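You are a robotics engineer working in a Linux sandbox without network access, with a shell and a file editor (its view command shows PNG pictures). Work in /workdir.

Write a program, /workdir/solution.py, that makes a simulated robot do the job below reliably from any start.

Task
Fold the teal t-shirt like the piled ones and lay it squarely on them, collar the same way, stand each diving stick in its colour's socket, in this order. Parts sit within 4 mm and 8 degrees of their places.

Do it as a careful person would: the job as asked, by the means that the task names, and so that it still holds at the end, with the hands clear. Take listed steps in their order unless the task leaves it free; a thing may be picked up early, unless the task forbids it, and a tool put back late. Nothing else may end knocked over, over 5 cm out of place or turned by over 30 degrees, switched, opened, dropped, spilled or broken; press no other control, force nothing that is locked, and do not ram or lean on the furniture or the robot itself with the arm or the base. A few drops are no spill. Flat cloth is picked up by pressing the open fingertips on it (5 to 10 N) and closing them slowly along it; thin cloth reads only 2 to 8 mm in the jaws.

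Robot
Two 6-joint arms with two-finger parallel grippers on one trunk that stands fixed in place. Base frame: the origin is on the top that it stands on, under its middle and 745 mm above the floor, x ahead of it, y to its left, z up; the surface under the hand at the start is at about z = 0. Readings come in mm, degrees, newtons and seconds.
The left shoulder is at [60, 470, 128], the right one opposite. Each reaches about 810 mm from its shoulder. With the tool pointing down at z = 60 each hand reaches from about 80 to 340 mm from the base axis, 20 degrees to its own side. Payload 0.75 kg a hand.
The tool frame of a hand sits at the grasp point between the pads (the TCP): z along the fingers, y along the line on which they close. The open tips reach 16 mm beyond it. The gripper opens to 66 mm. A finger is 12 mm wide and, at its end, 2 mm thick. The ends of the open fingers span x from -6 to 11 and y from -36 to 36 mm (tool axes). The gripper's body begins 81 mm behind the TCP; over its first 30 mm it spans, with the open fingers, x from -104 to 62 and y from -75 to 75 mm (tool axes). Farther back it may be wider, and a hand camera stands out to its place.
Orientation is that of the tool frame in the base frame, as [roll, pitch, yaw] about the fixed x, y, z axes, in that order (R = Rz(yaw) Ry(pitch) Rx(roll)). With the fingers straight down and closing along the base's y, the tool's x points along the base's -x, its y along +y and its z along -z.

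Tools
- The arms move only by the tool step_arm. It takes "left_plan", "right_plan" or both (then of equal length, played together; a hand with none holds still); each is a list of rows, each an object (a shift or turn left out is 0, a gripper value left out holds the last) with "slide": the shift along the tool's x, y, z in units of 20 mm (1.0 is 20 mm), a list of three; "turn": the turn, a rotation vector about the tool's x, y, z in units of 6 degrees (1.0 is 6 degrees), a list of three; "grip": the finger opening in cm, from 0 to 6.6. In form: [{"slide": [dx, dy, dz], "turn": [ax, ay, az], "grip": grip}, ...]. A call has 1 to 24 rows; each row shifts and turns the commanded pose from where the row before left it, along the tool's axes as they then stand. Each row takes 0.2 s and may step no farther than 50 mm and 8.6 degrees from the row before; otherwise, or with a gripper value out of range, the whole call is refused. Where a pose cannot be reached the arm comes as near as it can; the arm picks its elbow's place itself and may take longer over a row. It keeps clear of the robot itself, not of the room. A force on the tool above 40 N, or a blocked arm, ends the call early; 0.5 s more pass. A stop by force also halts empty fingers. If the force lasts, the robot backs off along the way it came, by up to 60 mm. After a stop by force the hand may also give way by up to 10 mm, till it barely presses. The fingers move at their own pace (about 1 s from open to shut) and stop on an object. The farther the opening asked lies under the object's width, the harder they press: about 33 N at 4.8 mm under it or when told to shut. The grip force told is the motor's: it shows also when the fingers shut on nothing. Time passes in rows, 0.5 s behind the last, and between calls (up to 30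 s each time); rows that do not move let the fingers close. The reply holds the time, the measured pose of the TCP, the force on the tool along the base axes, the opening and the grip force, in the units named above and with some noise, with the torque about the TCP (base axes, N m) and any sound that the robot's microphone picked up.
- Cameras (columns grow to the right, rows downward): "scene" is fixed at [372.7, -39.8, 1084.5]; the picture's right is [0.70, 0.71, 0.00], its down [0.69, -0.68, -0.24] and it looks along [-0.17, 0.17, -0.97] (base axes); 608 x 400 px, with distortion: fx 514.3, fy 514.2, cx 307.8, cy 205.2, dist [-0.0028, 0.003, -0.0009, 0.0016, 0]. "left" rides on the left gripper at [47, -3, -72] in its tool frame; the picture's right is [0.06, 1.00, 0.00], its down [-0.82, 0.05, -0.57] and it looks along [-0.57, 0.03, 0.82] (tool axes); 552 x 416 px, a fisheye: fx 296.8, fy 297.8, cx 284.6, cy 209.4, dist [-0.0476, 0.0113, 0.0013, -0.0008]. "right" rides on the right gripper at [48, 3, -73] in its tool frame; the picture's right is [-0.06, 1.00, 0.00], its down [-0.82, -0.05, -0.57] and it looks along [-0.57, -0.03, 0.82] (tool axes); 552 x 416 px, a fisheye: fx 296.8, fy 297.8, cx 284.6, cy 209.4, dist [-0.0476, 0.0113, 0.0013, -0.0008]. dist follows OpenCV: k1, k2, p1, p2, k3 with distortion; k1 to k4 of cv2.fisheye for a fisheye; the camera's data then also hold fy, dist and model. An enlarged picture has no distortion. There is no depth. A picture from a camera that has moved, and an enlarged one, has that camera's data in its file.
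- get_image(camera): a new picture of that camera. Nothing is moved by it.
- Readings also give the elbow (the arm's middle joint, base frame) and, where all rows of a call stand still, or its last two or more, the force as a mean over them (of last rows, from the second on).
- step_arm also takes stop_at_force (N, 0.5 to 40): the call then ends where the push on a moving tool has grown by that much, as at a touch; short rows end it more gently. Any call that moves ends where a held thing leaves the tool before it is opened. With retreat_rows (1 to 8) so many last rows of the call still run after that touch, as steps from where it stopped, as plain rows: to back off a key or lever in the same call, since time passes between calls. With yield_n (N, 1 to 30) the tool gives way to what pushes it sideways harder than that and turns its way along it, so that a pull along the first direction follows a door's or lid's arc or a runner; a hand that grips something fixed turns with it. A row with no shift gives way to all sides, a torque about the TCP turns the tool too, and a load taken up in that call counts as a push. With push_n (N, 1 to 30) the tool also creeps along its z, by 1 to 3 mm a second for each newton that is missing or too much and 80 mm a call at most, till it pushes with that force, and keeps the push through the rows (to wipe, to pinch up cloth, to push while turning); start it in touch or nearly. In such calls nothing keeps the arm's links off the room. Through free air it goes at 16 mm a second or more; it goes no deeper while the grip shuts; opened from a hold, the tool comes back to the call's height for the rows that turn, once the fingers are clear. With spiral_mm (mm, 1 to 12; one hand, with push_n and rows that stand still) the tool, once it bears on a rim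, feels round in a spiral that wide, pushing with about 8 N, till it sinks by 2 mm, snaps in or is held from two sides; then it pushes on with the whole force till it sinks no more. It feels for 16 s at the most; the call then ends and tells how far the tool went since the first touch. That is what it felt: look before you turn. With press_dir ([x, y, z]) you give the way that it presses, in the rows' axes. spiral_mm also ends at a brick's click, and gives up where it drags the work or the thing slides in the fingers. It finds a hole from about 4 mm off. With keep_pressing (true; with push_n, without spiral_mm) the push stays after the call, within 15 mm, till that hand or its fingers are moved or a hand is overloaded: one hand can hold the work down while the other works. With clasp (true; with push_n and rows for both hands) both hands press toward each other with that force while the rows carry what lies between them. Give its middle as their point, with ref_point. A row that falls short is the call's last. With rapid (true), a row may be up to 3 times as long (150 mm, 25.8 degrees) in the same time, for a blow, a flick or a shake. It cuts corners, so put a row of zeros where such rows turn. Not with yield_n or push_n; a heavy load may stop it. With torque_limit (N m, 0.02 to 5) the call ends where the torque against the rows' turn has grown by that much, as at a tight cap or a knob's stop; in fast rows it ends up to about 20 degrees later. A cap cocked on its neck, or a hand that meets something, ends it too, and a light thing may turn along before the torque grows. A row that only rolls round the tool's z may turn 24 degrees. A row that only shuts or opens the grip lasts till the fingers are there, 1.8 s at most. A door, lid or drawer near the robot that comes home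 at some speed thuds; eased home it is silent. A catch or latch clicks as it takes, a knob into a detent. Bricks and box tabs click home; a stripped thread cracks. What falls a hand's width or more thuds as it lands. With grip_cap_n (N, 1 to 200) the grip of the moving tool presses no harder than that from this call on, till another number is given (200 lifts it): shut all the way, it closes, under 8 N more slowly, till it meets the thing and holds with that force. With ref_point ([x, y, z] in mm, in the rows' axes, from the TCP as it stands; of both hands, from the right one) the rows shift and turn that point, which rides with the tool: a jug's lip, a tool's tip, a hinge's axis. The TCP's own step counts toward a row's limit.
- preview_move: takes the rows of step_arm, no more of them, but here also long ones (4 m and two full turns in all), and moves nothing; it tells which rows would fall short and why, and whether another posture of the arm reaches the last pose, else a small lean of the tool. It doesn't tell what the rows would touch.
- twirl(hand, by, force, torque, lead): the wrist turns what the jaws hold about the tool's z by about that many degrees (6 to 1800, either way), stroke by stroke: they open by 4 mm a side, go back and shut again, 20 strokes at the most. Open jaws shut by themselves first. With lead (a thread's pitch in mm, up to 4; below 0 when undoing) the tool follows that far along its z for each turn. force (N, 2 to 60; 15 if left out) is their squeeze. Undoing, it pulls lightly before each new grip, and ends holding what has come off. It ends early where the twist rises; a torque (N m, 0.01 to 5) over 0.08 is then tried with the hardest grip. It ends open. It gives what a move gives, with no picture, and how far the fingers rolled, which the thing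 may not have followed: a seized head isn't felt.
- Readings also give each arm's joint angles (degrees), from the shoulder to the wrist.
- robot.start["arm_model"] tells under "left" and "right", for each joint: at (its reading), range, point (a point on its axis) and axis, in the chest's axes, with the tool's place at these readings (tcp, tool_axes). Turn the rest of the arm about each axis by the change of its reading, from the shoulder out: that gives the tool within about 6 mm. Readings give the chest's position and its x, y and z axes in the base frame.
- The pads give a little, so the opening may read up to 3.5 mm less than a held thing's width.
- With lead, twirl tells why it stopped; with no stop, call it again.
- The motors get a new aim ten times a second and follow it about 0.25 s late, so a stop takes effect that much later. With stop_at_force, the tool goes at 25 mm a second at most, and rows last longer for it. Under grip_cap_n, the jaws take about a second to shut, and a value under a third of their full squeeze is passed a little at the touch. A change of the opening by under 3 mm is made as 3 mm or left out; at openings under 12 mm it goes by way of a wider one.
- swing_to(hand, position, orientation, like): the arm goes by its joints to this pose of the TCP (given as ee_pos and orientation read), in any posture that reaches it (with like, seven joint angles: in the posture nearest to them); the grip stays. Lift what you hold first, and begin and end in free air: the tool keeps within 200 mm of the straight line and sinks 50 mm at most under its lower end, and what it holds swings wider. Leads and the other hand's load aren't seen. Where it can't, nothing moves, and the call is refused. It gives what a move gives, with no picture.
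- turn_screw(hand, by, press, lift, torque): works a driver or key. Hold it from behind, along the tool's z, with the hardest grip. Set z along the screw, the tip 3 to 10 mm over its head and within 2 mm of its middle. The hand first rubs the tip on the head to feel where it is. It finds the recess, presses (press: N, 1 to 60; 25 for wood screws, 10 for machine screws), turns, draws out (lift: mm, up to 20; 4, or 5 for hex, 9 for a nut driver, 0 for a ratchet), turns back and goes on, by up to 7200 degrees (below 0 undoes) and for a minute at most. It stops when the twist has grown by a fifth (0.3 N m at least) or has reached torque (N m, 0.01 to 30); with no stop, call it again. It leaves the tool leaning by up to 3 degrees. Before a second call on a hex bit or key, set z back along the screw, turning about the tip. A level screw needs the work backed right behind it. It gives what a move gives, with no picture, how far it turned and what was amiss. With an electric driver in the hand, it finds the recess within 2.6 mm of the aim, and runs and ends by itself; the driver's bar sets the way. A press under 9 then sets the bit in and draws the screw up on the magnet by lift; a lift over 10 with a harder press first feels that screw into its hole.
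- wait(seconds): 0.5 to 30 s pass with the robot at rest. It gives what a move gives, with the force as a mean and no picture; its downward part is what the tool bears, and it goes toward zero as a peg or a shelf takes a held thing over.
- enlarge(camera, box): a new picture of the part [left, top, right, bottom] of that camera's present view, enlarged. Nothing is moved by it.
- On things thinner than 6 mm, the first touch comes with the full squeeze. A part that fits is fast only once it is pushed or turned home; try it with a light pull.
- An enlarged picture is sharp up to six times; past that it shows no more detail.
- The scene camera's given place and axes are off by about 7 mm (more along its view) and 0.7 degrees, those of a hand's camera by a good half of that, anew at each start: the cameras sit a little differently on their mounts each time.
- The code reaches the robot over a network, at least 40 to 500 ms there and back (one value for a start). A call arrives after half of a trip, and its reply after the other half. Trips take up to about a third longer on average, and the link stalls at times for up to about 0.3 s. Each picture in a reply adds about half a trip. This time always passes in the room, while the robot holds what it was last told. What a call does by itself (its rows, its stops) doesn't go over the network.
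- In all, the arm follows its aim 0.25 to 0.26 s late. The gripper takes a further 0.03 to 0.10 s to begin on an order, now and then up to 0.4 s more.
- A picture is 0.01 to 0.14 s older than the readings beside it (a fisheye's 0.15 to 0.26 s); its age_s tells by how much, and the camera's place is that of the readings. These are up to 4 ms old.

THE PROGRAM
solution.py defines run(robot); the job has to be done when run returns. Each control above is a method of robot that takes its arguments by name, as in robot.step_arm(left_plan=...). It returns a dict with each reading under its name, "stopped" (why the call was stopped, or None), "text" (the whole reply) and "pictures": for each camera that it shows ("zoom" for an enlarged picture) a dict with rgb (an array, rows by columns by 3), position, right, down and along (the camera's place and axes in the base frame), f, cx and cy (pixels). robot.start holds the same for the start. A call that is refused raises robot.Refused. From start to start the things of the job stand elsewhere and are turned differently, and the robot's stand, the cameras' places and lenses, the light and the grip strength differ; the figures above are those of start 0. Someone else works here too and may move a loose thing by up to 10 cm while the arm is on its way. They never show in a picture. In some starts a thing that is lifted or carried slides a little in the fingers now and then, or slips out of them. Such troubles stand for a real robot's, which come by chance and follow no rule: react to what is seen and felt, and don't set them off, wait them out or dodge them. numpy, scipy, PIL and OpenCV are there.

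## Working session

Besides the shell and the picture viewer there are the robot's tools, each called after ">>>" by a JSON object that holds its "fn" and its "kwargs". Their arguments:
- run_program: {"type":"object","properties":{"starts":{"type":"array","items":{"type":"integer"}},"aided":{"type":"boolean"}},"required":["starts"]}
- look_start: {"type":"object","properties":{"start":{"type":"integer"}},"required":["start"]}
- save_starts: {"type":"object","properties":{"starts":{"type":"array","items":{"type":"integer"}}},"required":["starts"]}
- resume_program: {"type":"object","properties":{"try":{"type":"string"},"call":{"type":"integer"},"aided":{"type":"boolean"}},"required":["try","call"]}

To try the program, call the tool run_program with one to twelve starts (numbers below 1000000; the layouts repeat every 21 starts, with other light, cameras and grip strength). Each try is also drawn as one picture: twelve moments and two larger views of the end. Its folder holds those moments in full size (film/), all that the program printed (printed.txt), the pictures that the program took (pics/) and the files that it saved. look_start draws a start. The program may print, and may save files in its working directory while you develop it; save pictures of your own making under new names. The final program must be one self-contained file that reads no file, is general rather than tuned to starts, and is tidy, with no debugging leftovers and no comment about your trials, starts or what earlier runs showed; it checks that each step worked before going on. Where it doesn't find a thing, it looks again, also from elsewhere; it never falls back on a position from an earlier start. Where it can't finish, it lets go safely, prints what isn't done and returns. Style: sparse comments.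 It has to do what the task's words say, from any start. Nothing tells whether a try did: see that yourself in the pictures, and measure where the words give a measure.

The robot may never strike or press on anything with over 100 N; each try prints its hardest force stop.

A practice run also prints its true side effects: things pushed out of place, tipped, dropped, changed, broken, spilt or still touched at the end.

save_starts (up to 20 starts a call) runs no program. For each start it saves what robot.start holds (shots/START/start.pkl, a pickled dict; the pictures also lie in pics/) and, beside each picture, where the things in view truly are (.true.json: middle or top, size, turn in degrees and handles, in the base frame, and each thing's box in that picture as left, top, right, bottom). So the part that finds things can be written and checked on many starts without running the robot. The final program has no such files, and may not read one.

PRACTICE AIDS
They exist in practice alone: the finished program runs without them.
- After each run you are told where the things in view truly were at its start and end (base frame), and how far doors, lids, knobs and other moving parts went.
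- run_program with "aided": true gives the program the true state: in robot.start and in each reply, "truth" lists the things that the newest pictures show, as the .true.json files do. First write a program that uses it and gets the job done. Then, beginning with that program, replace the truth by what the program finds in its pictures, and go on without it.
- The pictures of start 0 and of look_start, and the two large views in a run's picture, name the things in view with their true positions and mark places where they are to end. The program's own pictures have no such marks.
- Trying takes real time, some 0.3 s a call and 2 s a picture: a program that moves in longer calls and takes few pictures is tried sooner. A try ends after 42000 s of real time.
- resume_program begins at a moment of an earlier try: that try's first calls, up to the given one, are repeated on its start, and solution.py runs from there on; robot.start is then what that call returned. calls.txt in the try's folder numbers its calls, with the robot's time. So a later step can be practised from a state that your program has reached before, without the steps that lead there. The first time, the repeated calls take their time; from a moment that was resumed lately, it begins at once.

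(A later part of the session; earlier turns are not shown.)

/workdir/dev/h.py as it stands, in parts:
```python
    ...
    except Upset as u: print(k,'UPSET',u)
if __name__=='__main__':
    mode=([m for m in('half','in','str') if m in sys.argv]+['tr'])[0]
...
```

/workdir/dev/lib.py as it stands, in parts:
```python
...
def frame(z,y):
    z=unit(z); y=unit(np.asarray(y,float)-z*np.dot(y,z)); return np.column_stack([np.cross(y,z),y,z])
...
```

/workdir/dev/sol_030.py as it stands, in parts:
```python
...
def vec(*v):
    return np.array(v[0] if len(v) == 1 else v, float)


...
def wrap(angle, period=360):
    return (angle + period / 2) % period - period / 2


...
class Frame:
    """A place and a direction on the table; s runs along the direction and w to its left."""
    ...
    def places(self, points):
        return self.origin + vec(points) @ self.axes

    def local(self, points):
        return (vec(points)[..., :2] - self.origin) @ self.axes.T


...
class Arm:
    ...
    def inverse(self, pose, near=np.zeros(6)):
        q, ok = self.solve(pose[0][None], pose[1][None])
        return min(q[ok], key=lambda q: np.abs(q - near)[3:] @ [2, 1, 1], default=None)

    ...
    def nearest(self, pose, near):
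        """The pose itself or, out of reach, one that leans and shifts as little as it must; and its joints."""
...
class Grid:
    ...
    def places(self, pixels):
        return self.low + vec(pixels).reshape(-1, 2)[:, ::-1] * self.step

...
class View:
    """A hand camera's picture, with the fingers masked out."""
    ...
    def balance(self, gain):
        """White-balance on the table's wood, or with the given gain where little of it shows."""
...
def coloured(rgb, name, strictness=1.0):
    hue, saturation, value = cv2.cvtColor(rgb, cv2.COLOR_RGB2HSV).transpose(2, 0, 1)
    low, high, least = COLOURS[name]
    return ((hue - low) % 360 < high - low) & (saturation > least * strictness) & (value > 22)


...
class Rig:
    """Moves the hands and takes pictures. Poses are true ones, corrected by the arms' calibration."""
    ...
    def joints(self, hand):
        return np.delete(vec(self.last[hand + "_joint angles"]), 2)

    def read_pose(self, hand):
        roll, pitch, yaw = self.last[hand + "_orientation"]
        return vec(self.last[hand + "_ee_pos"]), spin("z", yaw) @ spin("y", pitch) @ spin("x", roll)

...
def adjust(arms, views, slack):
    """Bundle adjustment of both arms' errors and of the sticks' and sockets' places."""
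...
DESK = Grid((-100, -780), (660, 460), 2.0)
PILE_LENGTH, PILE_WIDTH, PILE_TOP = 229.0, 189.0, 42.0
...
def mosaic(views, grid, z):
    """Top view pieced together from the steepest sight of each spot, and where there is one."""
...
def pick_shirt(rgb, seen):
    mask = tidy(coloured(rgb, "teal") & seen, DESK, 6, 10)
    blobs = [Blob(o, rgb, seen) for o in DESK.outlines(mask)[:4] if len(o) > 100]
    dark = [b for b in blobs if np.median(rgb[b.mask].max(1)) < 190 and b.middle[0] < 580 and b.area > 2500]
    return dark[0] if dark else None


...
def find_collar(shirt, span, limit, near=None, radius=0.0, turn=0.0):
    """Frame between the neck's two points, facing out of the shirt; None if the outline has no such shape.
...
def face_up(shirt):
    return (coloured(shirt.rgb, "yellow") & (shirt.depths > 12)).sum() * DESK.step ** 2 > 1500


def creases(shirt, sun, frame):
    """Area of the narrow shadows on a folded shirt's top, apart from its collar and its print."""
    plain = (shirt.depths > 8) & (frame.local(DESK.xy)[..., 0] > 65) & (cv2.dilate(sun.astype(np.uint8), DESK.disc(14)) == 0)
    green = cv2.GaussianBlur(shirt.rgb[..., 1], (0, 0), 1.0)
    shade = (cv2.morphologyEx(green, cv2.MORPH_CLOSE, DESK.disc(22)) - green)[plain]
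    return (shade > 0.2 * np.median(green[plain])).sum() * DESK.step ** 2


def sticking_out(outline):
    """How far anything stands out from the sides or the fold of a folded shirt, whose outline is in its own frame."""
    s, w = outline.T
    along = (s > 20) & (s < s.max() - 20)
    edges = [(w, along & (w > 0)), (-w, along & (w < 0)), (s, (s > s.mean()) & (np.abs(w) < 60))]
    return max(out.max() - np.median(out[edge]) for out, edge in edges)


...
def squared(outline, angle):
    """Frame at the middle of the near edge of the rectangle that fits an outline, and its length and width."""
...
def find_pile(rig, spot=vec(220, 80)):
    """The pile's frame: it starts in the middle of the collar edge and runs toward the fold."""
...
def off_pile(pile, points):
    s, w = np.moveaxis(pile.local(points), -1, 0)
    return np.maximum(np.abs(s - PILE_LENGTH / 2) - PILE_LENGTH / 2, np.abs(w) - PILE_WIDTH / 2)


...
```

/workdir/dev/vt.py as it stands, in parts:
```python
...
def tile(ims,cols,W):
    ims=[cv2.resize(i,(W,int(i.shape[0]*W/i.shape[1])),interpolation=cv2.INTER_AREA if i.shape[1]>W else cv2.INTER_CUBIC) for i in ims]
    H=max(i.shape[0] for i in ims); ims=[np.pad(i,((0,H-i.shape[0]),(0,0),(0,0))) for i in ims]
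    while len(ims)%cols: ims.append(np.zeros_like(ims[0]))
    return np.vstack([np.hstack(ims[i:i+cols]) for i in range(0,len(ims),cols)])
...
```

View /tmp/m1.png

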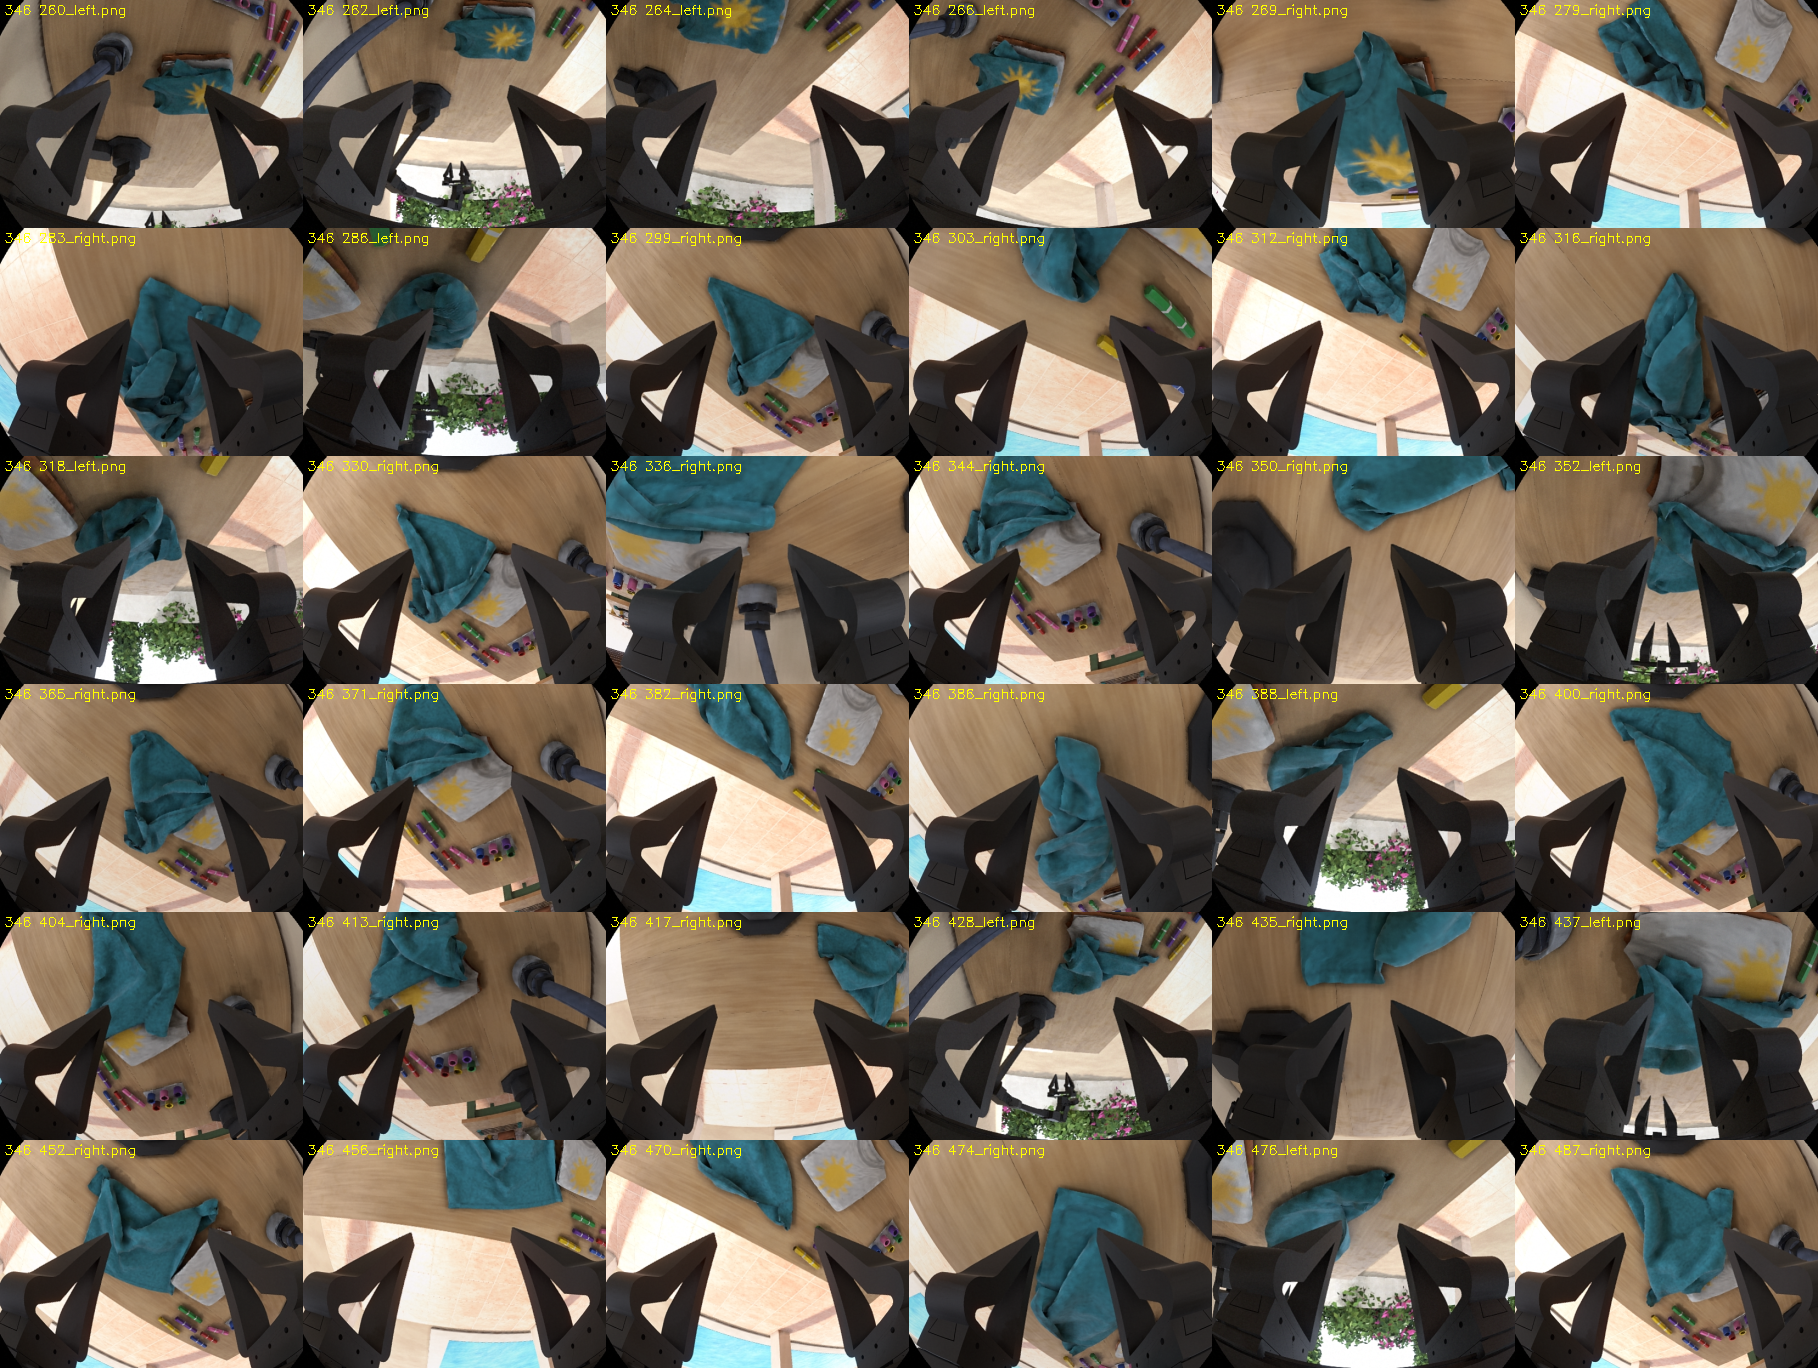

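```bash
cd /workdir; python - <<'E'
import glob,collections,numpy as np
cnt=collections.Counter()
for d in sorted(glob.glob('runs/029_*')+glob.glob('runs/030_*')+glob.glob('runs/028_*')):
    rows=[l.split() for l in open(d+'/calls.txt') if l.split()[0].isdigit()]
    t=np.array([float(r[1]) for r in rows]); dt=np.r_[0,np.diff(t)]; k=[r[3] for r in rows]
    out=[]
    i=1
    while i<len(k):
        # stretches that begin with a picture and end with a picture
        if k[i]=='get_image':
            j=i+1
            while j<len(k) and k[j]!='get_image': j+=1
            seg=dt[i+1:j]
            if t[i]>t[-1]-330 and 6<=len(seg)<=18 and seg[0]<2.2:
                base=np.median(dt[[n for n in range(len(k)) if k[n]=='get_image']])
                n=0;best=0
                for x in seg:
                    n=n+1 if 2.15<x<2.85 else 0; best=max(best,n)
                if best>=2: out.append(best); cnt[best]+=1
                if best>=5: print(d,i,np.round(seg,1))
            i=j
        else: i+=1
    print(d[-12:],out)
print(cnt)
E
grep -n "rig.log" dev/src/f_sticks.py; grep -h "press\|insert\|sank" runs/029_start316/log.txt | head -12
```

```text
028_start294 [2, 2]
028_start296 [2, 2, 2, 2, 2, 2, 2]
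028_start298 [2, 2]
028_start300 [2]
028_start303 [2, 2, 2]
028_start304 [2, 2, 2]
028_start306 [2, 2, 2, 2]
028_start307 [2, 2, 2, 2]
028_start309 [2, 2, 2, 2]
028_start310 [2, 2, 2]
028_start311 [2, 2]
028_start314 [2, 2, 2]
029_start316 [3, 3, 3, 3, 3, 3]
029_start317 [3, 3, 2, 3, 3, 3]
029_start318 [2, 3, 2, 4, 4, 4, 3]
029_start320 [2, 3, 3, 3, 3, 3, 3]
029_start322 [2, 2, 2, 3]
029_start323 [2, 4, 2, 3, 4, 4, 3]
029_start325 [2, 2, 2, 2]
029_start326 [2, 4, 4, 3, 4, 3, 2, 3]
029_start327 [2, 3, 3, 2, 3, 3, 3]
029_start329 [2, 2, 2, 2, 3, 3, 3, 3, 3, 3]
029_start333 [2, 2, 2, 2]
029_start334 [3, 3, 3, 2, 3, 3, 3]
runs/030_start336 295 [1.4 0.9 1.  0.9 2.3 2.4 2.3 2.4 2.3 1.1 1.3 3.1]
030_start336 [3, 3, 3, 3, 5, 3]
030_start338 [2, 2, 3, 3, 2, 3, 3, 3]
030_start340 [3, 3, 4, 4, 3, 3]
030_start342 [2, 2, 3, 3, 2, 2, 2, 3]
030_start345 [2, 2, 2]
030_start346 [2, 2, 3, 2, 3, 3, 3, 3]
030_start348 [2, 3, 3, 2, 3, 3, 3, 3]
030_start349 [2, 3, 3, 2, 3, 4, 3]
030_start351 [2, 2, 2, 2, 2, 2, 3, 2, 3]
030_start352 [2, 2]
runs/030_start353 225 [1.2 0.9 0.9 0.9 2.2 2.3 2.3 2.3 2.2 1.3 3.1]
runs/030_start353 385 [1.2 0.9 0.9 0.8 2.3 2.3 2.3 2.3 2.3 1.1 1.2 3.5]
030_start353 [5, 4, 2, 4, 2, 3, 5]
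runs/030_start356 373 [1.7 1.  2.5 2.4 2.4 2.5 2.4 1.7 1.5 3.8]
runs/030_start356 393 [1.5 1.  1.1 1.1 2.4 2.5 2.4 2.5 2.5 1.8 1.5 3.7]
runs/030_start356 473 [1.6 1.  2.4 2.5 2.4 2.5 2.2 1.5 3.2]
030_start356 [2, 5, 5, 4, 3, 4, 5]
Counter({2: 94, 3: 78, 4: 16, 5: 6})
161:        self.rig.log('plan', colour, [round(o[0]) if np.isfinite(o[0]) else None for o in options])  #D
175:        self.rig.log('  there', colour, vec(shares) * 100)  #D
227:            rig.log('  in hand', end - p - now @ foot, np.degrees(norm(lean - now @ axis)), stick_in_hand.ends)  #D
230:            rig.log('  mouth', None if mouth is None else mouth - self.holes[colour], socket_mouth.fit)  #D
255:                rig.log('  spiral', rig.last['text'][-420:].replace('\n', ' '))  #D
275:        rig.log('  low', 'off', (p + now @ foot) - at(self.holes[colour], SOCKET_TOP), 'TRUE', t['centre'][:2] - vec(st['centre'][:2]) - spin('z', wrap(st['yaw'], 90))[:2, :2] @ SOCK[colour], t['foot_top_z'][0] - 36, 'tilt', t['tilt'], 'cam', unit((now @ (vec(47, 0, -72) - foot))[:2]))  #D
284:            self.rig.log('  pressed', height, 'xy', (p + now @ foot)[:2], self.rig.force('left'), self.rig.width('left'))  #D
310:                self.rig.log('check', colour, float(cover) * 100)  #D
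333:            self.rig.log('order', todo, vec(scores))  #D
[380 t=668.7 r=3620]   pressed 28.6 xy [240.1, 310.9] [1.6, -0.7, 4.6] 17.5
[381 t=671.1 r=3623]   pressed 15.9 xy [240.3, 311.1] [2.1, 1.2, 4.3] 17.5
[382 t=673.3 r=3625]   pressed 1.9 xy [240.5, 310.7] [1.8, 1.2, 5.3] 17.5
[409 t=714.9 r=3662]   pressed 29.4 xy [290.1, 310.7] [2.3, 1.3, 7.1] 17.6
[410 t=717.4 r=3665]   pressed 16.7 xy [290.1, 311.3] [1.2, 1.0, 4.2] 17.6
[411 t=719.6 r=3668]   pressed 2.3 xy [290.6, 311.1] [3.1, 2.2, 7.0] 17.6
[430 t=747.5 r=3692]   pressed 29.6 xy [340.8, 308.2] [2.1, 1.2, 7.0] 17.6
[431 t=749.7 r=3695]   pressed 16.6 xy [340.9, 308.6] [2.2, 2.0, 5.7] 17.6
[432 t=752.0 r=3698]   pressed 2.2 xy [340.8, 308.1] [0.8, 3.0, 9.1] 17.6
[451 t=780.4 r=3727]   pressed 31.1 xy [242.5, 357.9] [1.5, 1.6, 4.5] 17.5
[452 t=782.6 r=3729]   pressed 17.9 xy [242.3, 357.6] [1.1, 1.4, 4.7] 17.5
[453 t=784.9 r=3732]   pressed 4.8 xy [242.3, 357.5] [0.7, 1.9, 4.5] 17.5
```

```bash
cd /workdir; python - <<'E'
import cv2,numpy as np
ims=[]
for n in (273,296,318,337,339,363):
    im=cv2.imread(f'runs/030_start336/pics/{n}_left.png')[110:350,210:350]
    im=cv2.resize(np.clip(im*1.6,0,255).astype(np.uint8),None,fx=2.2,fy=2.2,interpolation=cv2.INTER_CUBIC); cv2.putText(im,str(n),(4,20),0,0.7,(0,255,255),2); ims.append(im)
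cv2.imwrite('/tmp/m1.png',np.hstack(ims))
E
grep -v '#D$' dev/src/a_core.py | sed -n '/^class View/,/^class Arm/p' | head -120; grep -v '#D$' dev/src/a_core.py | sed -n '/^class Rig/,$p'
```

```text
class View:
    """A hand camera's picture, with the fingers masked out."""

    def __init__(self, picture, arm, q, tool, opening=66):
        self.picture, self.arm, self.q = picture, arm, q
        self.given = vec(picture["position"]), np.column_stack([picture[k] for k in ("right", "down", "along")])
        self.clear = np.zeros(picture["rgb"].shape[:2], np.uint8)
        cv2.circle(self.clear, (round(picture["cx"]), round(picture["cy"])), round(picture["f"]), 1, -1)
        self.clear[[0, -1]] = self.clear[:, [0, -1]] = 0
        edge = np.vstack([np.linspace(a, b, 8) for a, b in zip(FINGER, np.roll(FINGER, -1, 0))])
        edge[:, 1] -= (66 - opening) / 2
        for side in (1, -1):
            outline = self.pixels(tool[0] + (edge * [1, side, 1]) @ tool[1].T, self.given)
            cv2.fillPoly(self.clear, [outline.round().astype(np.int32)], 0)
        self.rgb = picture["rgb"].astype(np.float32)

    def pose(self, error=None):
        error = self.arm.error if error is None else error
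        p, frame = self.arm.shifted(self.given, self.q, error[:6])
        return p + frame @ error[6:9], frame @ turned(error[9:])

    def pixels(self, points, pose=None):
        p, frame = pose or self.pose()
        x, y, z = ((vec(points).reshape(-1, 3) - p) @ frame).T
        r = np.hypot(x, y) + 1e-9
        angle = np.minimum(np.arctan2(r, z), 1.7)
        scale = angle * np.polyval([*self.picture["dist"][3::-1], 1], angle ** 2) / r
        return np.column_stack([x * scale * self.picture["f"] + self.picture["cx"],
                                y * scale * self.picture["fy"] + self.picture["cy"]])

    def sample(self, points):
        """The colours seen at a raster of places, and which of them are in sight."""
        uv = self.pixels(points).astype(np.float32).reshape(*points.shape[:2], 2)
        return (cv2.remap(self.rgb, uv, None, cv2.INTER_LINEAR),
                cv2.remap(self.clear, uv, None, cv2.INTER_NEAREST) > 0)

    def top(self, grid, z):
        return self.sample(np.dstack([grid.xy, np.full(grid.shape, z)]))

    def balance(self, gain):
        """White-balance on the table's wood, or with the given gain where little of it shows."""
        rgb, seen = self.top(Grid((120, -700), (500, 600), 10), 0)
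        hue, saturation, value = cv2.cvtColor(rgb, cv2.COLOR_RGB2HSV).transpose(2, 0, 1)
        wood = seen & (np.abs(hue - 32) < 12) & (np.abs(saturation - 0.42) < 0.2) & (value > 20) & (value < 250)
        if wood.sum() > 300:
            gain = WOOD / np.median(rgb[wood], 0)
        self.rgb = (self.rgb * gain).astype(np.float32)
        return gain


def coloured(rgb, name, strictness=1.0):
    hue, saturation, value = cv2.cvtColor(rgb, cv2.COLOR_RGB2HSV).transpose(2, 0, 1)
    low, high, least = COLOURS[name]
    return ((hue - low) % 360 < high - low) & (saturation > least * strictness) & (value > 22)


def tidy(mask, grid, specks, gaps):
    mask = cv2.morphologyEx(mask.astype(np.uint8), cv2.MORPH_OPEN, grid.disc(specks))
    return cv2.morphologyEx(mask, cv2.MORPH_CLOSE, grid.disc(gaps)) > 0


def measure(outline):
    """Middle, long direction, length, width and area of an outline's convex hull."""
    hull = cv2.convexHull(outline.astype(np.float32))
    m = cv2.moments(hull)
    if m["m00"] < 1:
        return outline[0], vec(1, 0), 0.0, 0.0, 0.0
    along = bearing(heading((m["mu20"] - m["mu02"], 2 * m["mu11"])) / 2)
    return (vec(m["m10"], m["m01"]) / m["m00"], along, np.ptp(outline @ along),
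            np.ptp(outline @ left_of(along)), m["m00"])


# ---------------------------------------------------------------- robot

class Rig:
    """Moves the hands and takes pictures. Poses are true ones, corrected by the arms' calibration."""

    def __init__(self, robot):
        self.robot, self.last, self.started = robot, robot.start, time.time()
        self.arms = {name: Arm(name, robot.start) for name in ("left", "right")}
        self.gain, self.stuck = {name: np.ones(3) for name in self.arms}, set()




    def joints(self, hand):
        return np.delete(vec(self.last[hand + "_joint angles"]), 2)

    def read_pose(self, hand):
        roll, pitch, yaw = self.last[hand + "_orientation"]
        return vec(self.last[hand + "_ee_pos"]), spin("z", yaw) @ spin("y", pitch) @ spin("x", roll)

    def pose(self, hand):
        arm = self.arms[hand]
        return arm.shifted(self.read_pose(hand), self.joints(hand), arm.error[:6])

    def tips(self, hand):
        return tips_of(self.pose(hand))

    def width(self, hand):
        return self.last[hand + "_width"]


    def step(self, plans, **options):
        """Play rows; tells whether they ran to their end."""
        self.last = self.robot.step_arm(**{hand + "_plan": rows for hand, rows in plans.items()}, **options)
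        return not self.last["stopped"]

    def move(self, left=None, right=None, stride=47, rest=0):
        """Take the hands, in step, through their waypoints (place, frame[, opening]); tells whether they got there."""
        ways = {h: w if isinstance(w, list) else [w] for h, w in (("left", left), ("right", right)) if w is not None}
        if not ways:
            return True
        for hand in ways:
            self.unlock(hand)
        start, tracks, openings, share = {h: self.read_pose(h) for h in ways}, {}, {}, np.linspace(0, 1, 25)[1:]
        for hand, points in ways.items():
            arm, q, track = self.arms[hand], self.joints(hand), [start[hand]]
            for point in points:
                end, goal = arm.nearest(point[:2], q)
class Rig:
    """Moves the hands and takes pictures. Poses are true ones, corrected by the arms' calibration."""

    def __init__(self, robot):
        self.robot, self.last, self.started = robot, robot.start, time.time()
        self.arms = {name: Arm(name, robot.start) for name in ("left", "right")}
        self.gain, self.stuck = {name: np.ones(3) for name in self.arms}, set()




    def joints(self, hand):
        return np.delete(vec(self.last[hand + "_joint angles"]), 2)

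    def read_pose(self, hand):
        roll, pitch, yaw = self.last[hand + "_orientation"]
        return vec(self.last[hand + "_ee_pos"]), spin("z", yaw) @ spin("y", pitch) @ spin("x", roll)

    def pose(self, hand):
        arm = self.arms[hand]
        return arm.shifted(self.read_pose(hand), self.joints(hand), arm.error[:6])

    def tips(self, hand):
        return tips_of(self.pose(hand))

    def width(self, hand):
        return self.last[hand + "_width"]


    def step(self, plans, **options):
        """Play rows; tells whether they ran to their end."""
        self.last = self.robot.step_arm(**{hand + "_plan": rows for hand, rows in plans.items()}, **options)
        return not self.last["stopped"]

    def move(self, left=None, right=None, stride=47, rest=0):
        """Take the hands, in step, through their waypoints (place, frame[, opening]); tells whether they got there."""
        ways = {h: w if isinstance(w, list) else [w] for h, w in (("left", left), ("right", right)) if w is not None}
        if not ways:
            return True
        for hand in ways:
            self.unlock(hand)
        start, tracks, openings, share = {h: self.read_pose(h) for h in ways}, {}, {}, np.linspace(0, 1, 25)[1:]
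        for hand, points in ways.items():
            arm, q, track = self.arms[hand], self.joints(hand), [start[hand]]
            for point in points:
                end, goal = arm.nearest(point[:2], q)
                path, q = arm.route(q, track[-1], arm.shifted(end, goal, -arm.error[:6]))
                track += [along_path(track[-1:] + path, t) for t in share]
            tracks[hand], openings[hand] = track, [point[2:] for point in points]
        cost = np.max([[max(norm(a[0] - b[0]) / stride, norm(turn_between(a[1], b[1])) / 8.0, 1e-5)
                        for a, b in zip(track, track[1:])] for track in tracks.values()], 0)
        spent = np.r_[0, np.cumsum(cost)]
        times = np.interp(np.linspace(0, spent[-1], int(spent[-1]) + 2)[1:], spent, np.linspace(0, 1, len(spent)))
        plans = {}
        for hand, track in tracks.items():
            poses = [start[hand]] + [along_path(track, t) for t in times]
            plans[hand] = [row(a[1].T @ (b[0] - a[0]), turn_between(a[1], b[1]),
                               *openings[hand][int(t * len(openings[hand]) - 1e-6)])
                           for a, b, t in zip(poses, poses[1:], times)] + [row()] * rest
        for i in range(0, len(times) + rest, 24):
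            done, t = self.step({hand: rows[i:i + 24] for hand, rows in plans.items()}), times[min(i + 23, len(times) - 1)]
            behind = {h for h, track in tracks.items() if norm(self.read_pose(h)[0] - along_path(track, t)[0]) > 55}
            self.stuck = self.stuck.difference(tracks).union(behind if done else ())
            if behind or not done:
                return False
        return True

    def unlock(self, hand):
        """An elbow or a wrist that has snapped straight only comes free in a move by the joints."""
        arm, q = self.arms[hand], self.joints(hand)
        if q[2] < arm.BEND - 3:
            q[1:3] = q[1] - 35, 55
        elif hand in self.stuck and abs(q[4]) < 15:
            q[1], q[3:] = q[1] - 25, (0, 35, np.clip(q[3] + q[5], -120, 120))
        else:
            return
        place, frame = arm.forward(q)
        with suppress(self.robot.Refused):
            self.last = self.robot.swing_to(hand=hand, position=place.tolist(), like=np.insert(q, 2, 0).tolist(),
                                            orientation=Rotation.from_matrix(frame).as_euler("xyz", True).tolist())

    def settle(self, tolerance, tries, **goals):
        """Make up for the joints' sag and friction."""
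        for _ in range(tries):
            off = {h: goal[:2] for h, goal in goals.items() if norm(self.pose(h)[0] - goal[0]) > tolerance}
            if not off or not self.move(**off):
                break

    def grip(self, hands, opening, rows=3):
        return self.step({h: [row(opening=opening)] * rows for h in hands})

    def look(self, hand):
        picture = self.robot.get_image(camera=hand)["pictures"][hand]  #F
        view = View(picture, self.arms[hand], self.joints(hand), self.read_pose(hand), self.width(hand))
        self.gain[hand] = view.balance(self.gain[hand])
        return view


def row(slide=(0, 0, 0.02), turn=(0, 0, 0), opening=None):
    step = {"slide": [float(x) / 20 for x in slide], "turn": [float(x) / 6 for x in turn]}
    return step if opening is None else {**step, "grip": float(opening) / 10}


def viewing_pose(arm, target, distance, swing=0.0, slant=0.0, roll=0.0):
    """Tool pose that has the target in the part of the picture that the fingers leave free.

    The line of sight leans by slant from the vertical, away from the shoulder turned by swing.
    """
    azimuth = arm.toward(target) + swing
    sight = aim(azimuth, 90 - slant, roll)
    frame = sight @ spin("y", 15)
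    return vec(target) - sight[:, 2] * distance - frame @ CAMERA, frame
```

View /tmp/m1.png

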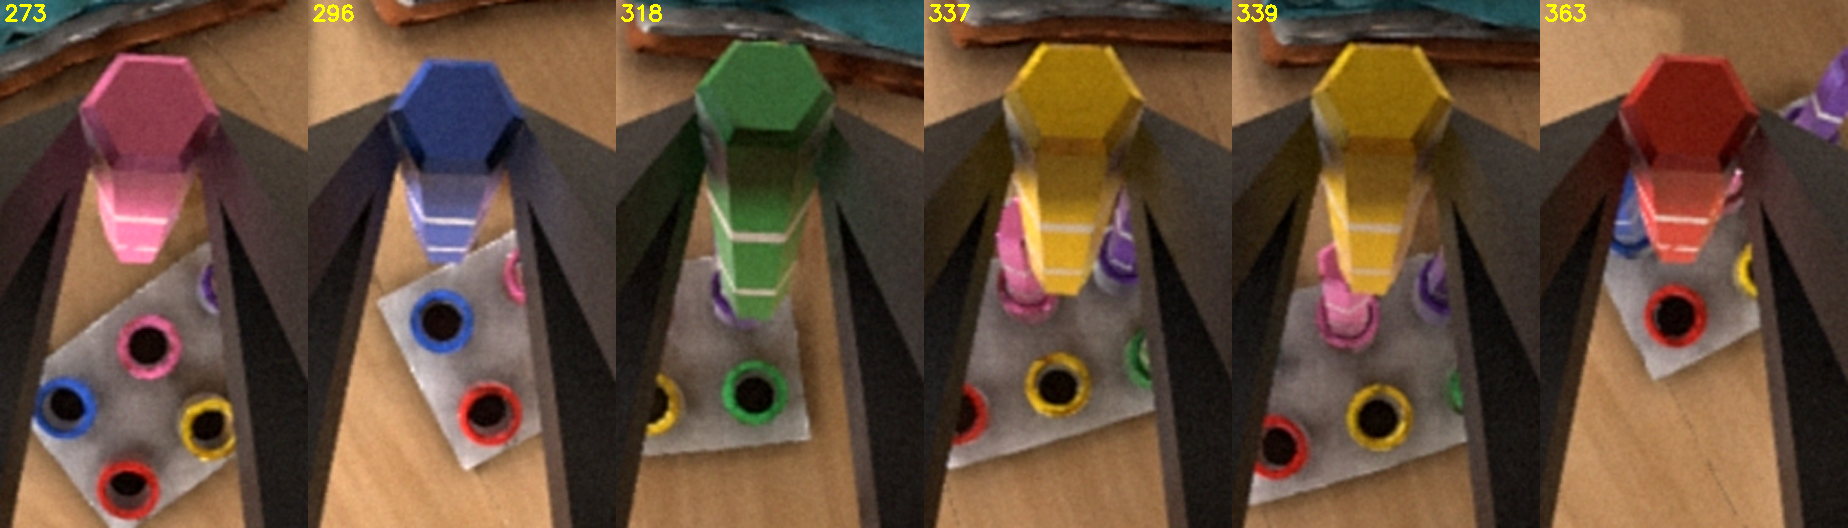

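```bash
cd /workdir; python - <<'E'
import cv2,numpy as np,glob,json,os
ims=[]
for s in (345,348,356,340,342,346,338,351):
    fs=sorted(glob.glob(f'runs/030_start{s}/pics/*.png'))
    names=[os.path.basename(f) for f in fs]
    # first run of four left pictures in a row after picture 100
    for i in range(len(fs)-3):
        if int(names[i][:3])>130 and all('left' in n for n in names[i:i+4]) and 'right' in names[i-1] and 'right' in names[i-2]:
            best=None
            for f in fs[i:i+4]:
                im=cv2.imread(f); hsv=cv2.cvtColor(im,cv2.COLOR_BGR2HSV)
                m=((abs(hsv[...,0].astype(int)-92)<10)&(hsv[...,1]>80)&(hsv[...,2]<190)).astype(np.uint8)
                m=cv2.morphologyEx(m,cv2.MORPH_CLOSE,np.ones((25,25)))
                n,l,st,c=cv2.connectedComponentsWithStats(m)
                if n<2: continue
                k=1+st[1:,4].argmax()
                if st[k,1]>2 and (best is None or st[k,4]>best[0]): best=(st[k,4],im,c[k].astype(int),f)
            _,im,(x,y),f=best
            r=110; p=cv2.copyMakeBorder(im,r,r,r,r,0)[y:y+2*r,x:x+2*r]
            p=cv2.resize(np.clip(p*1.25,0,255).astype(np.uint8),(440,440),interpolation=cv2.INTER_CUBIC); cv2.putText(p,f'{s} {os.path.basename(f)}',(4,20),0,0.7,(0,255,255),2); ims.append(p)
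            break
cv2.imwrite('/tmp/m2.png',np.vstack([np.hstack(ims[i:i+4]) for i in range(0,8,4)]))
E
```

```text
(no output)
```

View /tmp/m2.png

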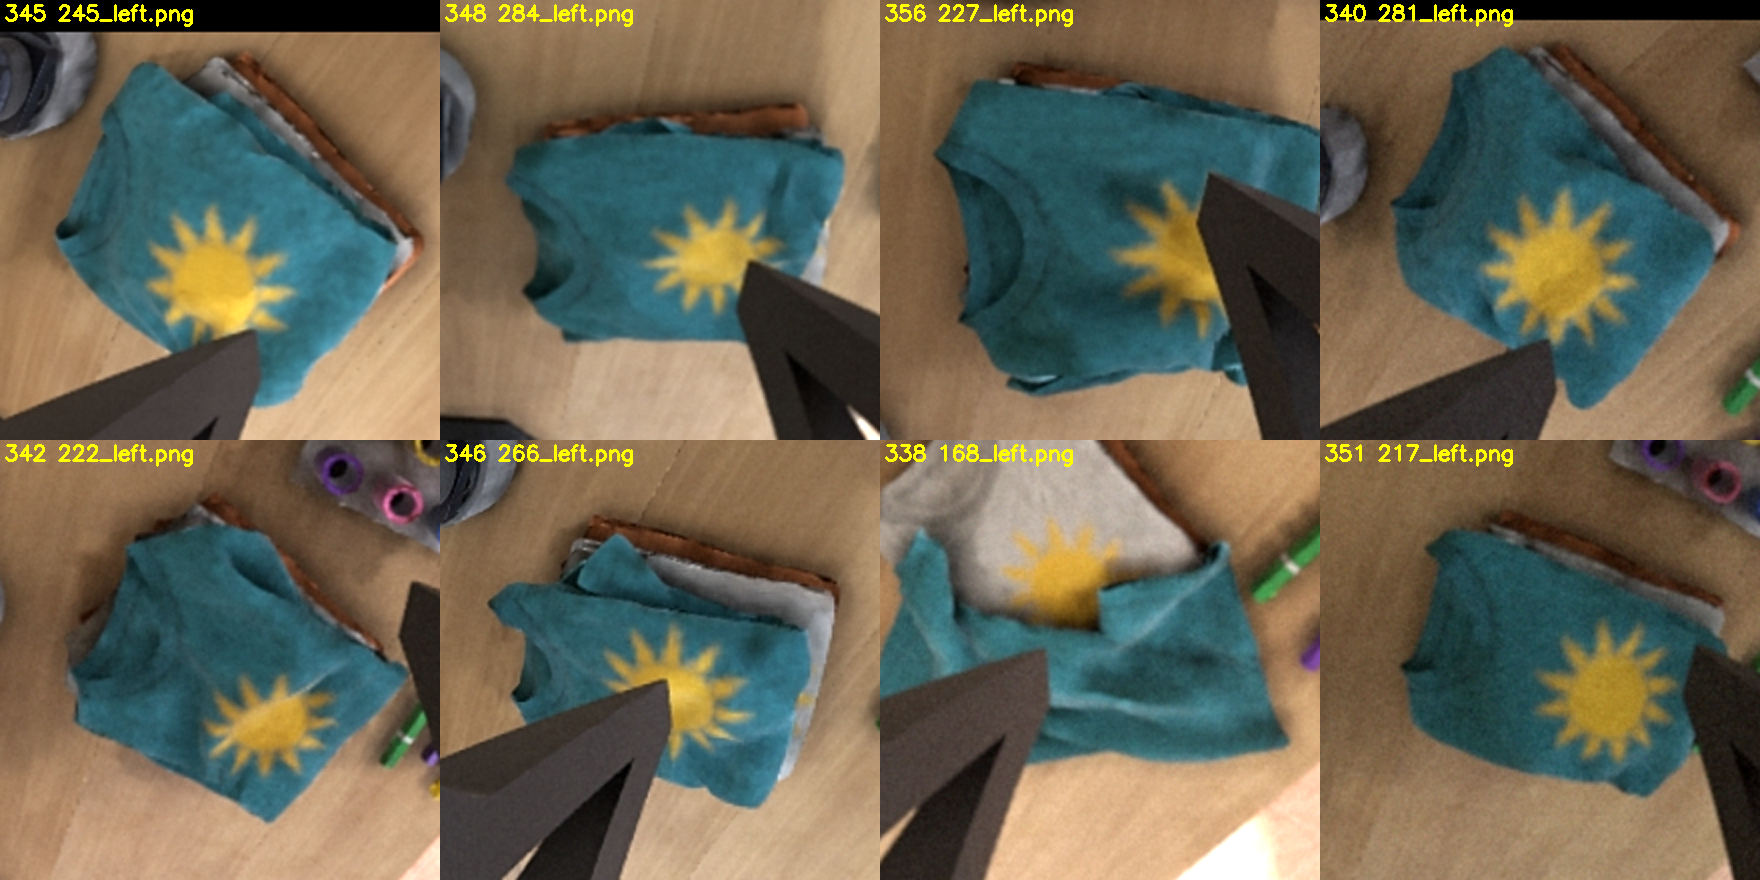

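```bash
cd /workdir/dev; grep -v '#D$' src/c_sight.py | sed -n '1,92p'; grep -v '#D$' src/c_sight.py | sed -n '/^def creases/,/^def pick_pile/p;/^def sticking_out/,/^$/p'; grep -v '#D$' src/b_marks.py | sed -n '/^def calibrate/,$p'; grep -n "flaw" src/e_shirt.py | head; grep -h "flaw\|judge" ../runs/029_*/log.txt | cut -c1-260 | head -30; ls ../shots | head -30
```

```text
# ---------------------------------------------------------------- seeing the shirts

DESK = Grid((-100, -780), (660, 460), 2.0)
PILE_LENGTH, PILE_WIDTH, PILE_TOP = 229.0, 189.0, 42.0
NECKLINE = (0, 20, 35, 49, 60, 150), (0, 2, 8, 17, 8, -36)
LENGTH, NECK_DEPTH, NECK_POINT = 428.0, 17.0, 49.0


def mosaic(views, grid, z):
    """Top view pieced together from the steepest sight of each spot, and where there is one."""
    rgb, best = np.zeros((*grid.shape, 3), np.float32), np.full(grid.shape, 0.55)
    for view in views:
        part, seen = view.top(grid, z)
        eye = view.pose()[0]
        steep = seen * (eye[2] - z) / np.hypot(norm(grid.xy - eye[:2], axis=2), eye[2] - z)
        better = steep > best
        rgb[better], best[better] = part[better], steep[better]
    return rgb, best > 0.55


def even(outline, step=2.0):
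    """A closed outline, smoothed, counter-clockwise and with evenly spaced points."""
    ring = sum(np.roll(outline, i, 0) for i in (-1, 0, 1)) / 3
    if cv2.contourArea(ring.astype(np.float32), oriented=True) < 0:
        ring = ring[::-1]
    ring = np.vstack([ring, ring[:1]])
    run = np.r_[0, np.cumsum(norm(np.diff(ring, axis=0), axis=1))]
    return np.column_stack([np.interp(np.arange(0, run[-1], step), run, ring[:, i]) for i in (0, 1)])


class Blob:
    """A thing's outline in a top view."""

    def __init__(self, outline, rgb, seen):
        self.rgb, self.mask, self.outline = rgb, DESK.fill(outline), even(outline)
        self.middle, self.area = DESK.xy[self.mask].mean(0), self.mask.sum() * DESK.step ** 2
        inside = cv2.erode(seen.astype(np.uint8), DESK.disc(10)) > 0
        self.cut = outline[~inside[tuple(DESK.pixels(outline).T[::-1])]]
        inner, outer = (cv2.distanceTransform(m.astype(np.uint8), cv2.DIST_L2, 5) for m in (self.mask, ~self.mask))
        self.depths = (inner - outer) * DESK.step

    def depth(self, p):
        return self.depths[tuple(DESK.pixels(p)[::-1])]

    def farthest(self, way, among=None):
        points = self.outline if among is None else self.outline[among]
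        if not len(points):
            raise Upset("the shirt is not where it should be")
        reach = points @ way
        middle = np.median(points[reach > reach.max() - 4], 0)
        return points[np.argmin(norm(points - middle, axis=1))]

    def inset(self, p, depth):
        """The place nearest to p that lies that far inside the outline."""
        places = DESK.xy[self.depths >= min(depth, self.depths.max())]
        distances = norm(places - p, axis=1)
        return places[distances < distances.min() + 1].mean(0)

    def corners(self, bluntest=0.41, size=60):
        """Outline indices of the convex corners, with the share of a disc that each one fills."""
        disc = DESK.disc(size).astype(np.float32)
        cover = cv2.filter2D(self.mask.astype(np.float32), -1, disc / disc.sum())
        share = cover[tuple(DESK.pixels(self.outline).T[::-1])]
        share = sum(np.roll(share, i) for i in range(-2, 3)) / 5 + np.linspace(0, 1e-4, len(share))
        least = np.min([np.roll(share, i) for i in range(-17, 18) if i], 0)
        return [(i, share[i]) for i in np.flatnonzero((share < least) & (share < bluntest))]

    def stretch(self, i, j):
        """The outline from index i on to index j."""
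        return np.roll(self.outline, -i, 0)[:(j - i) % len(self.outline) + 1]


def survey(rig, hand, spots, select, z, others=(), views=()):
    """Pictures from above until the thing that select() picks is seen whole; None if it is nowhere."""
    views, spots, others, blob = [v for v in views if v is not None], list(spots), list(others), None
    for _ in range(10):
        views += [v for v in (look_at(rig, hand, at(spot, np.min(z)), 400) for spot in spots) if v is not None]
        blob = select(*mosaic(views, DESK, z))
        if blob is not None and len(blob.cut) > 2 and len(views) < 7:
            spots = [blob.cut[np.argmin(norm(blob.cut - blob.cut.mean(0), axis=1))] + [7 * len(views), 0]]
        elif blob is None and others:
            spots = [others.pop(0)]
        else:
            break
    if blob is not None:
        blob.views, blob.height = views, z
    return blob


def pick_shirt(rgb, seen):
def creases(shirt, sun, frame):
    """Area of the narrow shadows on a folded shirt's top, apart from its collar and its print."""
    plain = (shirt.depths > 8) & (frame.local(DESK.xy)[..., 0] > 65) & (cv2.dilate(sun.astype(np.uint8), DESK.disc(14)) == 0)
    green = cv2.GaussianBlur(shirt.rgb[..., 1], (0, 0), 1.0)
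    shade = (cv2.morphologyEx(green, cv2.MORPH_CLOSE, DESK.disc(22)) - green)[plain]
    return (shade > 0.2 * np.median(green[plain])).sum() * DESK.step ** 2


def sticking_out(outline):
def sticking_out(outline):
    """How far anything stands out from the sides or the fold of a folded shirt, whose outline is in its own frame."""
    """How far anything stands out from the sides or the fold of a folded shirt, whose outline is in its own frame."""
    s, w = outline.T
    s, w = outline.T
    along = (s > 20) & (s < s.max() - 20)
    along = (s > 20) & (s < s.max() - 20)
    edges = [(w, along & (w > 0)), (-w, along & (w < 0)), (s, (s > s.mean()) & (np.abs(w) < 60))]
    edges = [(w, along & (w > 0)), (-w, along & (w < 0)), (s, (s > s.mean()) & (np.abs(w) < 60))]
    return max(out.max() - np.median(out[edge]) for out, edge in edges)
    return max(out.max() - np.median(out[edge]) for out, edge in edges)



def pick_pile(rgb, seen):
def calibrate(rig):
    """The joints read some degrees off: find by how much from pictures taken in different postures."""
    rig.move(right=park(rig, "right"))
    views, marks = [], {}
    for spot in ((380, 320, 0), (400, 120, 0), (300, 480, 0), (300, 200, 0)):
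        views.append(look_at(rig, "left", spot, 380, slant=10))
        marks.update(sightings(views[-1], 0.15))
        if len(marks) >= 10:
            break
    if len(marks) < 3:
        raise Trouble("the diving sticks and their stand were not found")
    middle = at(np.mean(list(marks.values()), 0), 10)
    for viewpoint in ((330, 0, 10, -70), (300, -60, 35, -20), (250, 0, 40, 0), (300, 60, 35, 20),
                      (330, 0, 10, 70), (330, 0, 0, 140)):
        views.append(look_at(rig, "left", middle, *viewpoint))
    rig.move(left=park(rig, "left"))
    for viewpoint in ((700, 0, 55, 0), (480, -20, 50, -40), (420, 0, 40, 0), (360, 0, 50, 0), (480, 20, 50, 40),
                      (430, 0, 45, 90), (600, 0, 50, 60)):
        views.append(look_at(rig, "right", middle, *viewpoint))
    views = [view for view in views if view is not None]
    for slack in (0.2, 0.08):
        marks = adjust(rig.arms, views, slack)
    return marks
443:    def flaw(self):
444:        """The worst flaw of the shirt's shape and of its place on the pile; 1 is the limit."""
456:        flaw = max(np.max(shape), place.max())
458:              "flaw is {:.0%} of the limit.".format(*np.ptp(own, axis=0), overhang.min(), overhang.max(), flaw))
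463:        return flaw
473:                if self.flaw() < (1.05 if self.folds_left() > 1 else 1.15):
0
1
10
11
12
13
14
15
16
17
18
19
2
20
21
22
3
4
5
6
7
8
9
```

```bash
cd /workdir/dev; sed -n '/^def find_pile/,/^def table_edge/p' sol_030.py; sed -n '/^    def inverse/,/^    def /p' sol_030.py | head -30
cat > rejudge.py <<'E'
import sys, glob, os, json, pickle, numpy as np, cv2
from multiprocessing import Pool
import sol_030 as S
from sol_030 import *
start = pickle.load(open('../shots/0/start.pkl','rb'))
class R: start = start
def mount(rig, hand):
    pic = start['pictures'][hand]; p, f = rig.read_pose(hand)
    c = np.column_stack([pic[k] for k in ("right","down","along")])
    return f.T @ (vec(pic['position']) - p), f.T @ c
def load(rig, f, opening=66):
    hand = f.split('_')[-1][:-4]; d = json.load(open(f[:-4]+'.json')); d['rgb'] = cv2.imread(f)[..., ::-1].copy()
    mp, mf = mount(rig, hand); c = np.column_stack([d[k] for k in ("right","down","along")])
    u,_,vt = np.linalg.svd(c @ mf.T); fr = u @ vt; p = vec(d['position']) - fr @ mp
    arm = rig.arms[hand]; q = arm.inverse((p, fr))
    if q is None: q = arm.nearest((p, fr), rig.joints(hand))[1]
    v = View(d, arm, q, (p, fr), opening); rig.gain[hand] = v.balance(rig.gain[hand]); v.name = os.path.basename(f); v.hand = hand
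    return v
def one(s):
    run = sys.argv[1]; cv2.setNumThreads(1)
    rig = Rig(R); fs = [f for f in sorted(glob.glob(f'../runs/{run}_start{s}/pics/*.png')) if '000_' not in f]
    hands = [f.split('_')[-1][:-4] for f in fs]
    i = hands.index('right'); j = hands.index('left', i); k = hands.index('right', j)
    views = [load(rig, f) for f in fs[:j]]
    for slack in (0.2, 0.08): adjust(rig.arms, views, slack)
    def pile_from(files, near=None):
        todo = [load(rig, f) for f in files]
        S.look_at = lambda *a, **kw: todo.pop(0) if todo else last[0]
        last = todo[-1:]
        return find_pile(rig, near) if near is not None else find_pile(rig)
    pile = pile_from(fs[j:k]); out = []
    for n in range(k, len(fs) - 4):
        if hands[n:n+4] == ['left']*4 and hands[n-2:n] == ['right']*2:
            m = n - 2
            while hands[m] == 'right' or hands[m-1] == 'right' and hands[m+1] == 'right' : m -= 1
            vs = [load(rig, f) for f in fs[n-2:n+4]]
            relief = PILE_TOP + np.interp(pile.local(DESK.xy)[..., 0], (0, PILE_LENGTH), (4, 22))
            relief *= np.interp(off_pile(pile, DESK.xy), (40, 70), (1, 0.1))
            shirt = pick_shirt(*mosaic(vs, DESK, relief))
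            if shirt is None or shirt.area > 55000 or not face_up(shirt): continue
            size = vec(PILE_LENGTH, PILE_WIDTH); frame = squared(shirt.outline, pile.angle)[0]
            collar = find_collar(shirt, 75, 5.0, Frame(frame.origin, frame.angle + 180), 55, 30)
            own, placed = frame.local(shirt.outline), pile.local(shirt.outline) - (PILE_LENGTH / 2, 0)
            overhang = np.r_[placed.max(0), -placed.min(0)] - np.tile(size / 2, 2)
            sun = coloured(shirt.rgb, "yellow") & shirt.mask
            c = (np.nan, np.nan) if collar is None else (frame.local(collar.origin)[1] / 22, wrap(collar.angle - frame.angle - 180) / 13)
            v = vec(*np.abs(np.ptp(own, axis=0) - size) / 22, (1 - shirt.area / np.ptp(own, axis=0).prod()) / 0.18, *c,
                frame.local(DESK.xy[sun].mean(0))[1] / 17, creases(shirt, sun, frame) / 1350, sticking_out(own) / 16,
                overhang.max() / 18, -overhang.min() / 22, wrap(frame.angle - pile.angle) / 7.6)
            out.append(f'{s} {vs[2].name[:3]} ' + ' '.join(f'{x*100:6.0f}' for x in v) + f'  {np.ptp(own,axis=0).round()}')
            g = np.dstack([pile.places([(a, b) for a in np.arange(-45, 275, 1.) for b in np.arange(-140, 140, 1.)]).reshape(320, 280, 2)])
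            uv = ((g - DESK.xy[0, 0]) @ np.linalg.inv(vec(DESK.xy[0, 1] - DESK.xy[0, 0], DESK.xy[1, 0] - DESK.xy[0, 0]))).astype(np.float32)
            im = np.clip(cv2.remap(shirt.rgb, uv, None, cv2.INTER_LINEAR)[..., ::-1] * 1.2, 0, 255).astype(np.uint8)
            cv2.rectangle(im, (45, 45), (234, 274), (0, 0, 255), 1); cv2.putText(im, f'{s} {vs[2].name[:3]} {np.nanmax(abs(v))*100:.0f}', (3, 14), 0, 0.5, (0, 255, 255), 1)
            cv2.imwrite(f'/tmp/rj_{run}_{s}_{vs[2].name[:3]}.png', im)
    return '\n'.join(out)
def safe(s):
    try: return one(s)
    except Exception as e: return f'{s} {e!r}'
if __name__ == '__main__':
    print('           len    wid   fill   coff   cang    sun  creas  stick   over  under  angle')
    ss = sorted(d.split('start')[-1] for d in glob.glob(f'../runs/{sys.argv[1]}_start*'))
    print('\n'.join(Pool(6).map(safe, ss)))
E
nproc; time OMP_NUM_THREADS=1 OPENBLAS_NUM_THREADS=1 timeout 120 python rejudge.py 030
```

```text
def find_pile(rig, spot=vec(220, 80)):
    """The pile's frame: it starts in the middle of the collar edge and runs toward the fold."""
    for _ in range(4):
        blob = survey(rig, "left", [spot], pick_pile, PILE_TOP - 10, [(220, -60), (200, 220), (350, 80), (250, -220)])
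        if blob is None:
            break
        frame, length, width = squared(blob.outline, heading(blob.print - blob.middle))
        if norm(blob.middle - spot) < 70 and abs(length - PILE_LENGTH) < 40 and abs(width - PILE_WIDTH) < 30:
            return Frame(frame.place(length + 5 - PILE_LENGTH, 0), frame.angle)
        spot = blob.middle + (0, 0 if norm(blob.middle - spot) > 30 else 45)
    raise Trouble("the pile was not found")


def table_edge(views):
    def inverse(self, pose, near=np.zeros(6)):
        q, ok = self.solve(pose[0][None], pose[1][None])
        return min(q[ok], key=lambda q: np.abs(q - near)[3:] @ [2, 1, 1], default=None)

    def shifted(self, pose, q, offsets):
2
           len    wid   fill   coff   cang    sun  creas  stick   over  under  angle

338 366      1     60     74    -22     25    -22     35    107     86     29      0  [229. 202.]
340 274      4     34    101     84    -38    -71     57    123     59     38    125  [230. 196.]
340 701     28     77     83     40      5   -100    164     60    115     32    -46  [235. 206.]
342 222     22    114     81     14     46    -38    149    121     81      9     92  [224. 214.]
345 239     22     14     59      5     58    -51     55     55     94     30    125  [234. 192.]
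345 414     45     39     91     66     -6    -29     69     88     32     47     33  [219. 198.]
346 260     72     50    114    -34     83     33     44    144     95     21   -118  [245. 178.]
348 284     28     78    109    -34     47     -7     28    101    105     34    -86  [235. 206.]
348 476     12     72     70    160      8    208    162     48     93     81     53  [226. 205.]

351 217     22     59     65    100    -14     -0     23     48     38     42     -7  [234. 176.]
352 226      0     62     76    -29     66    -32     49     67     15     39    -46  [229. 175.]

356 227     54     71     84     47     24    -12    115     49     83    -16     86  [241. 205.]
356 400     36     77     98     92    -33     11    194    117     52     -9     99  [237. 206.]
real	1m8.289s
user	2m5.111s
sys	0m4.944s
```

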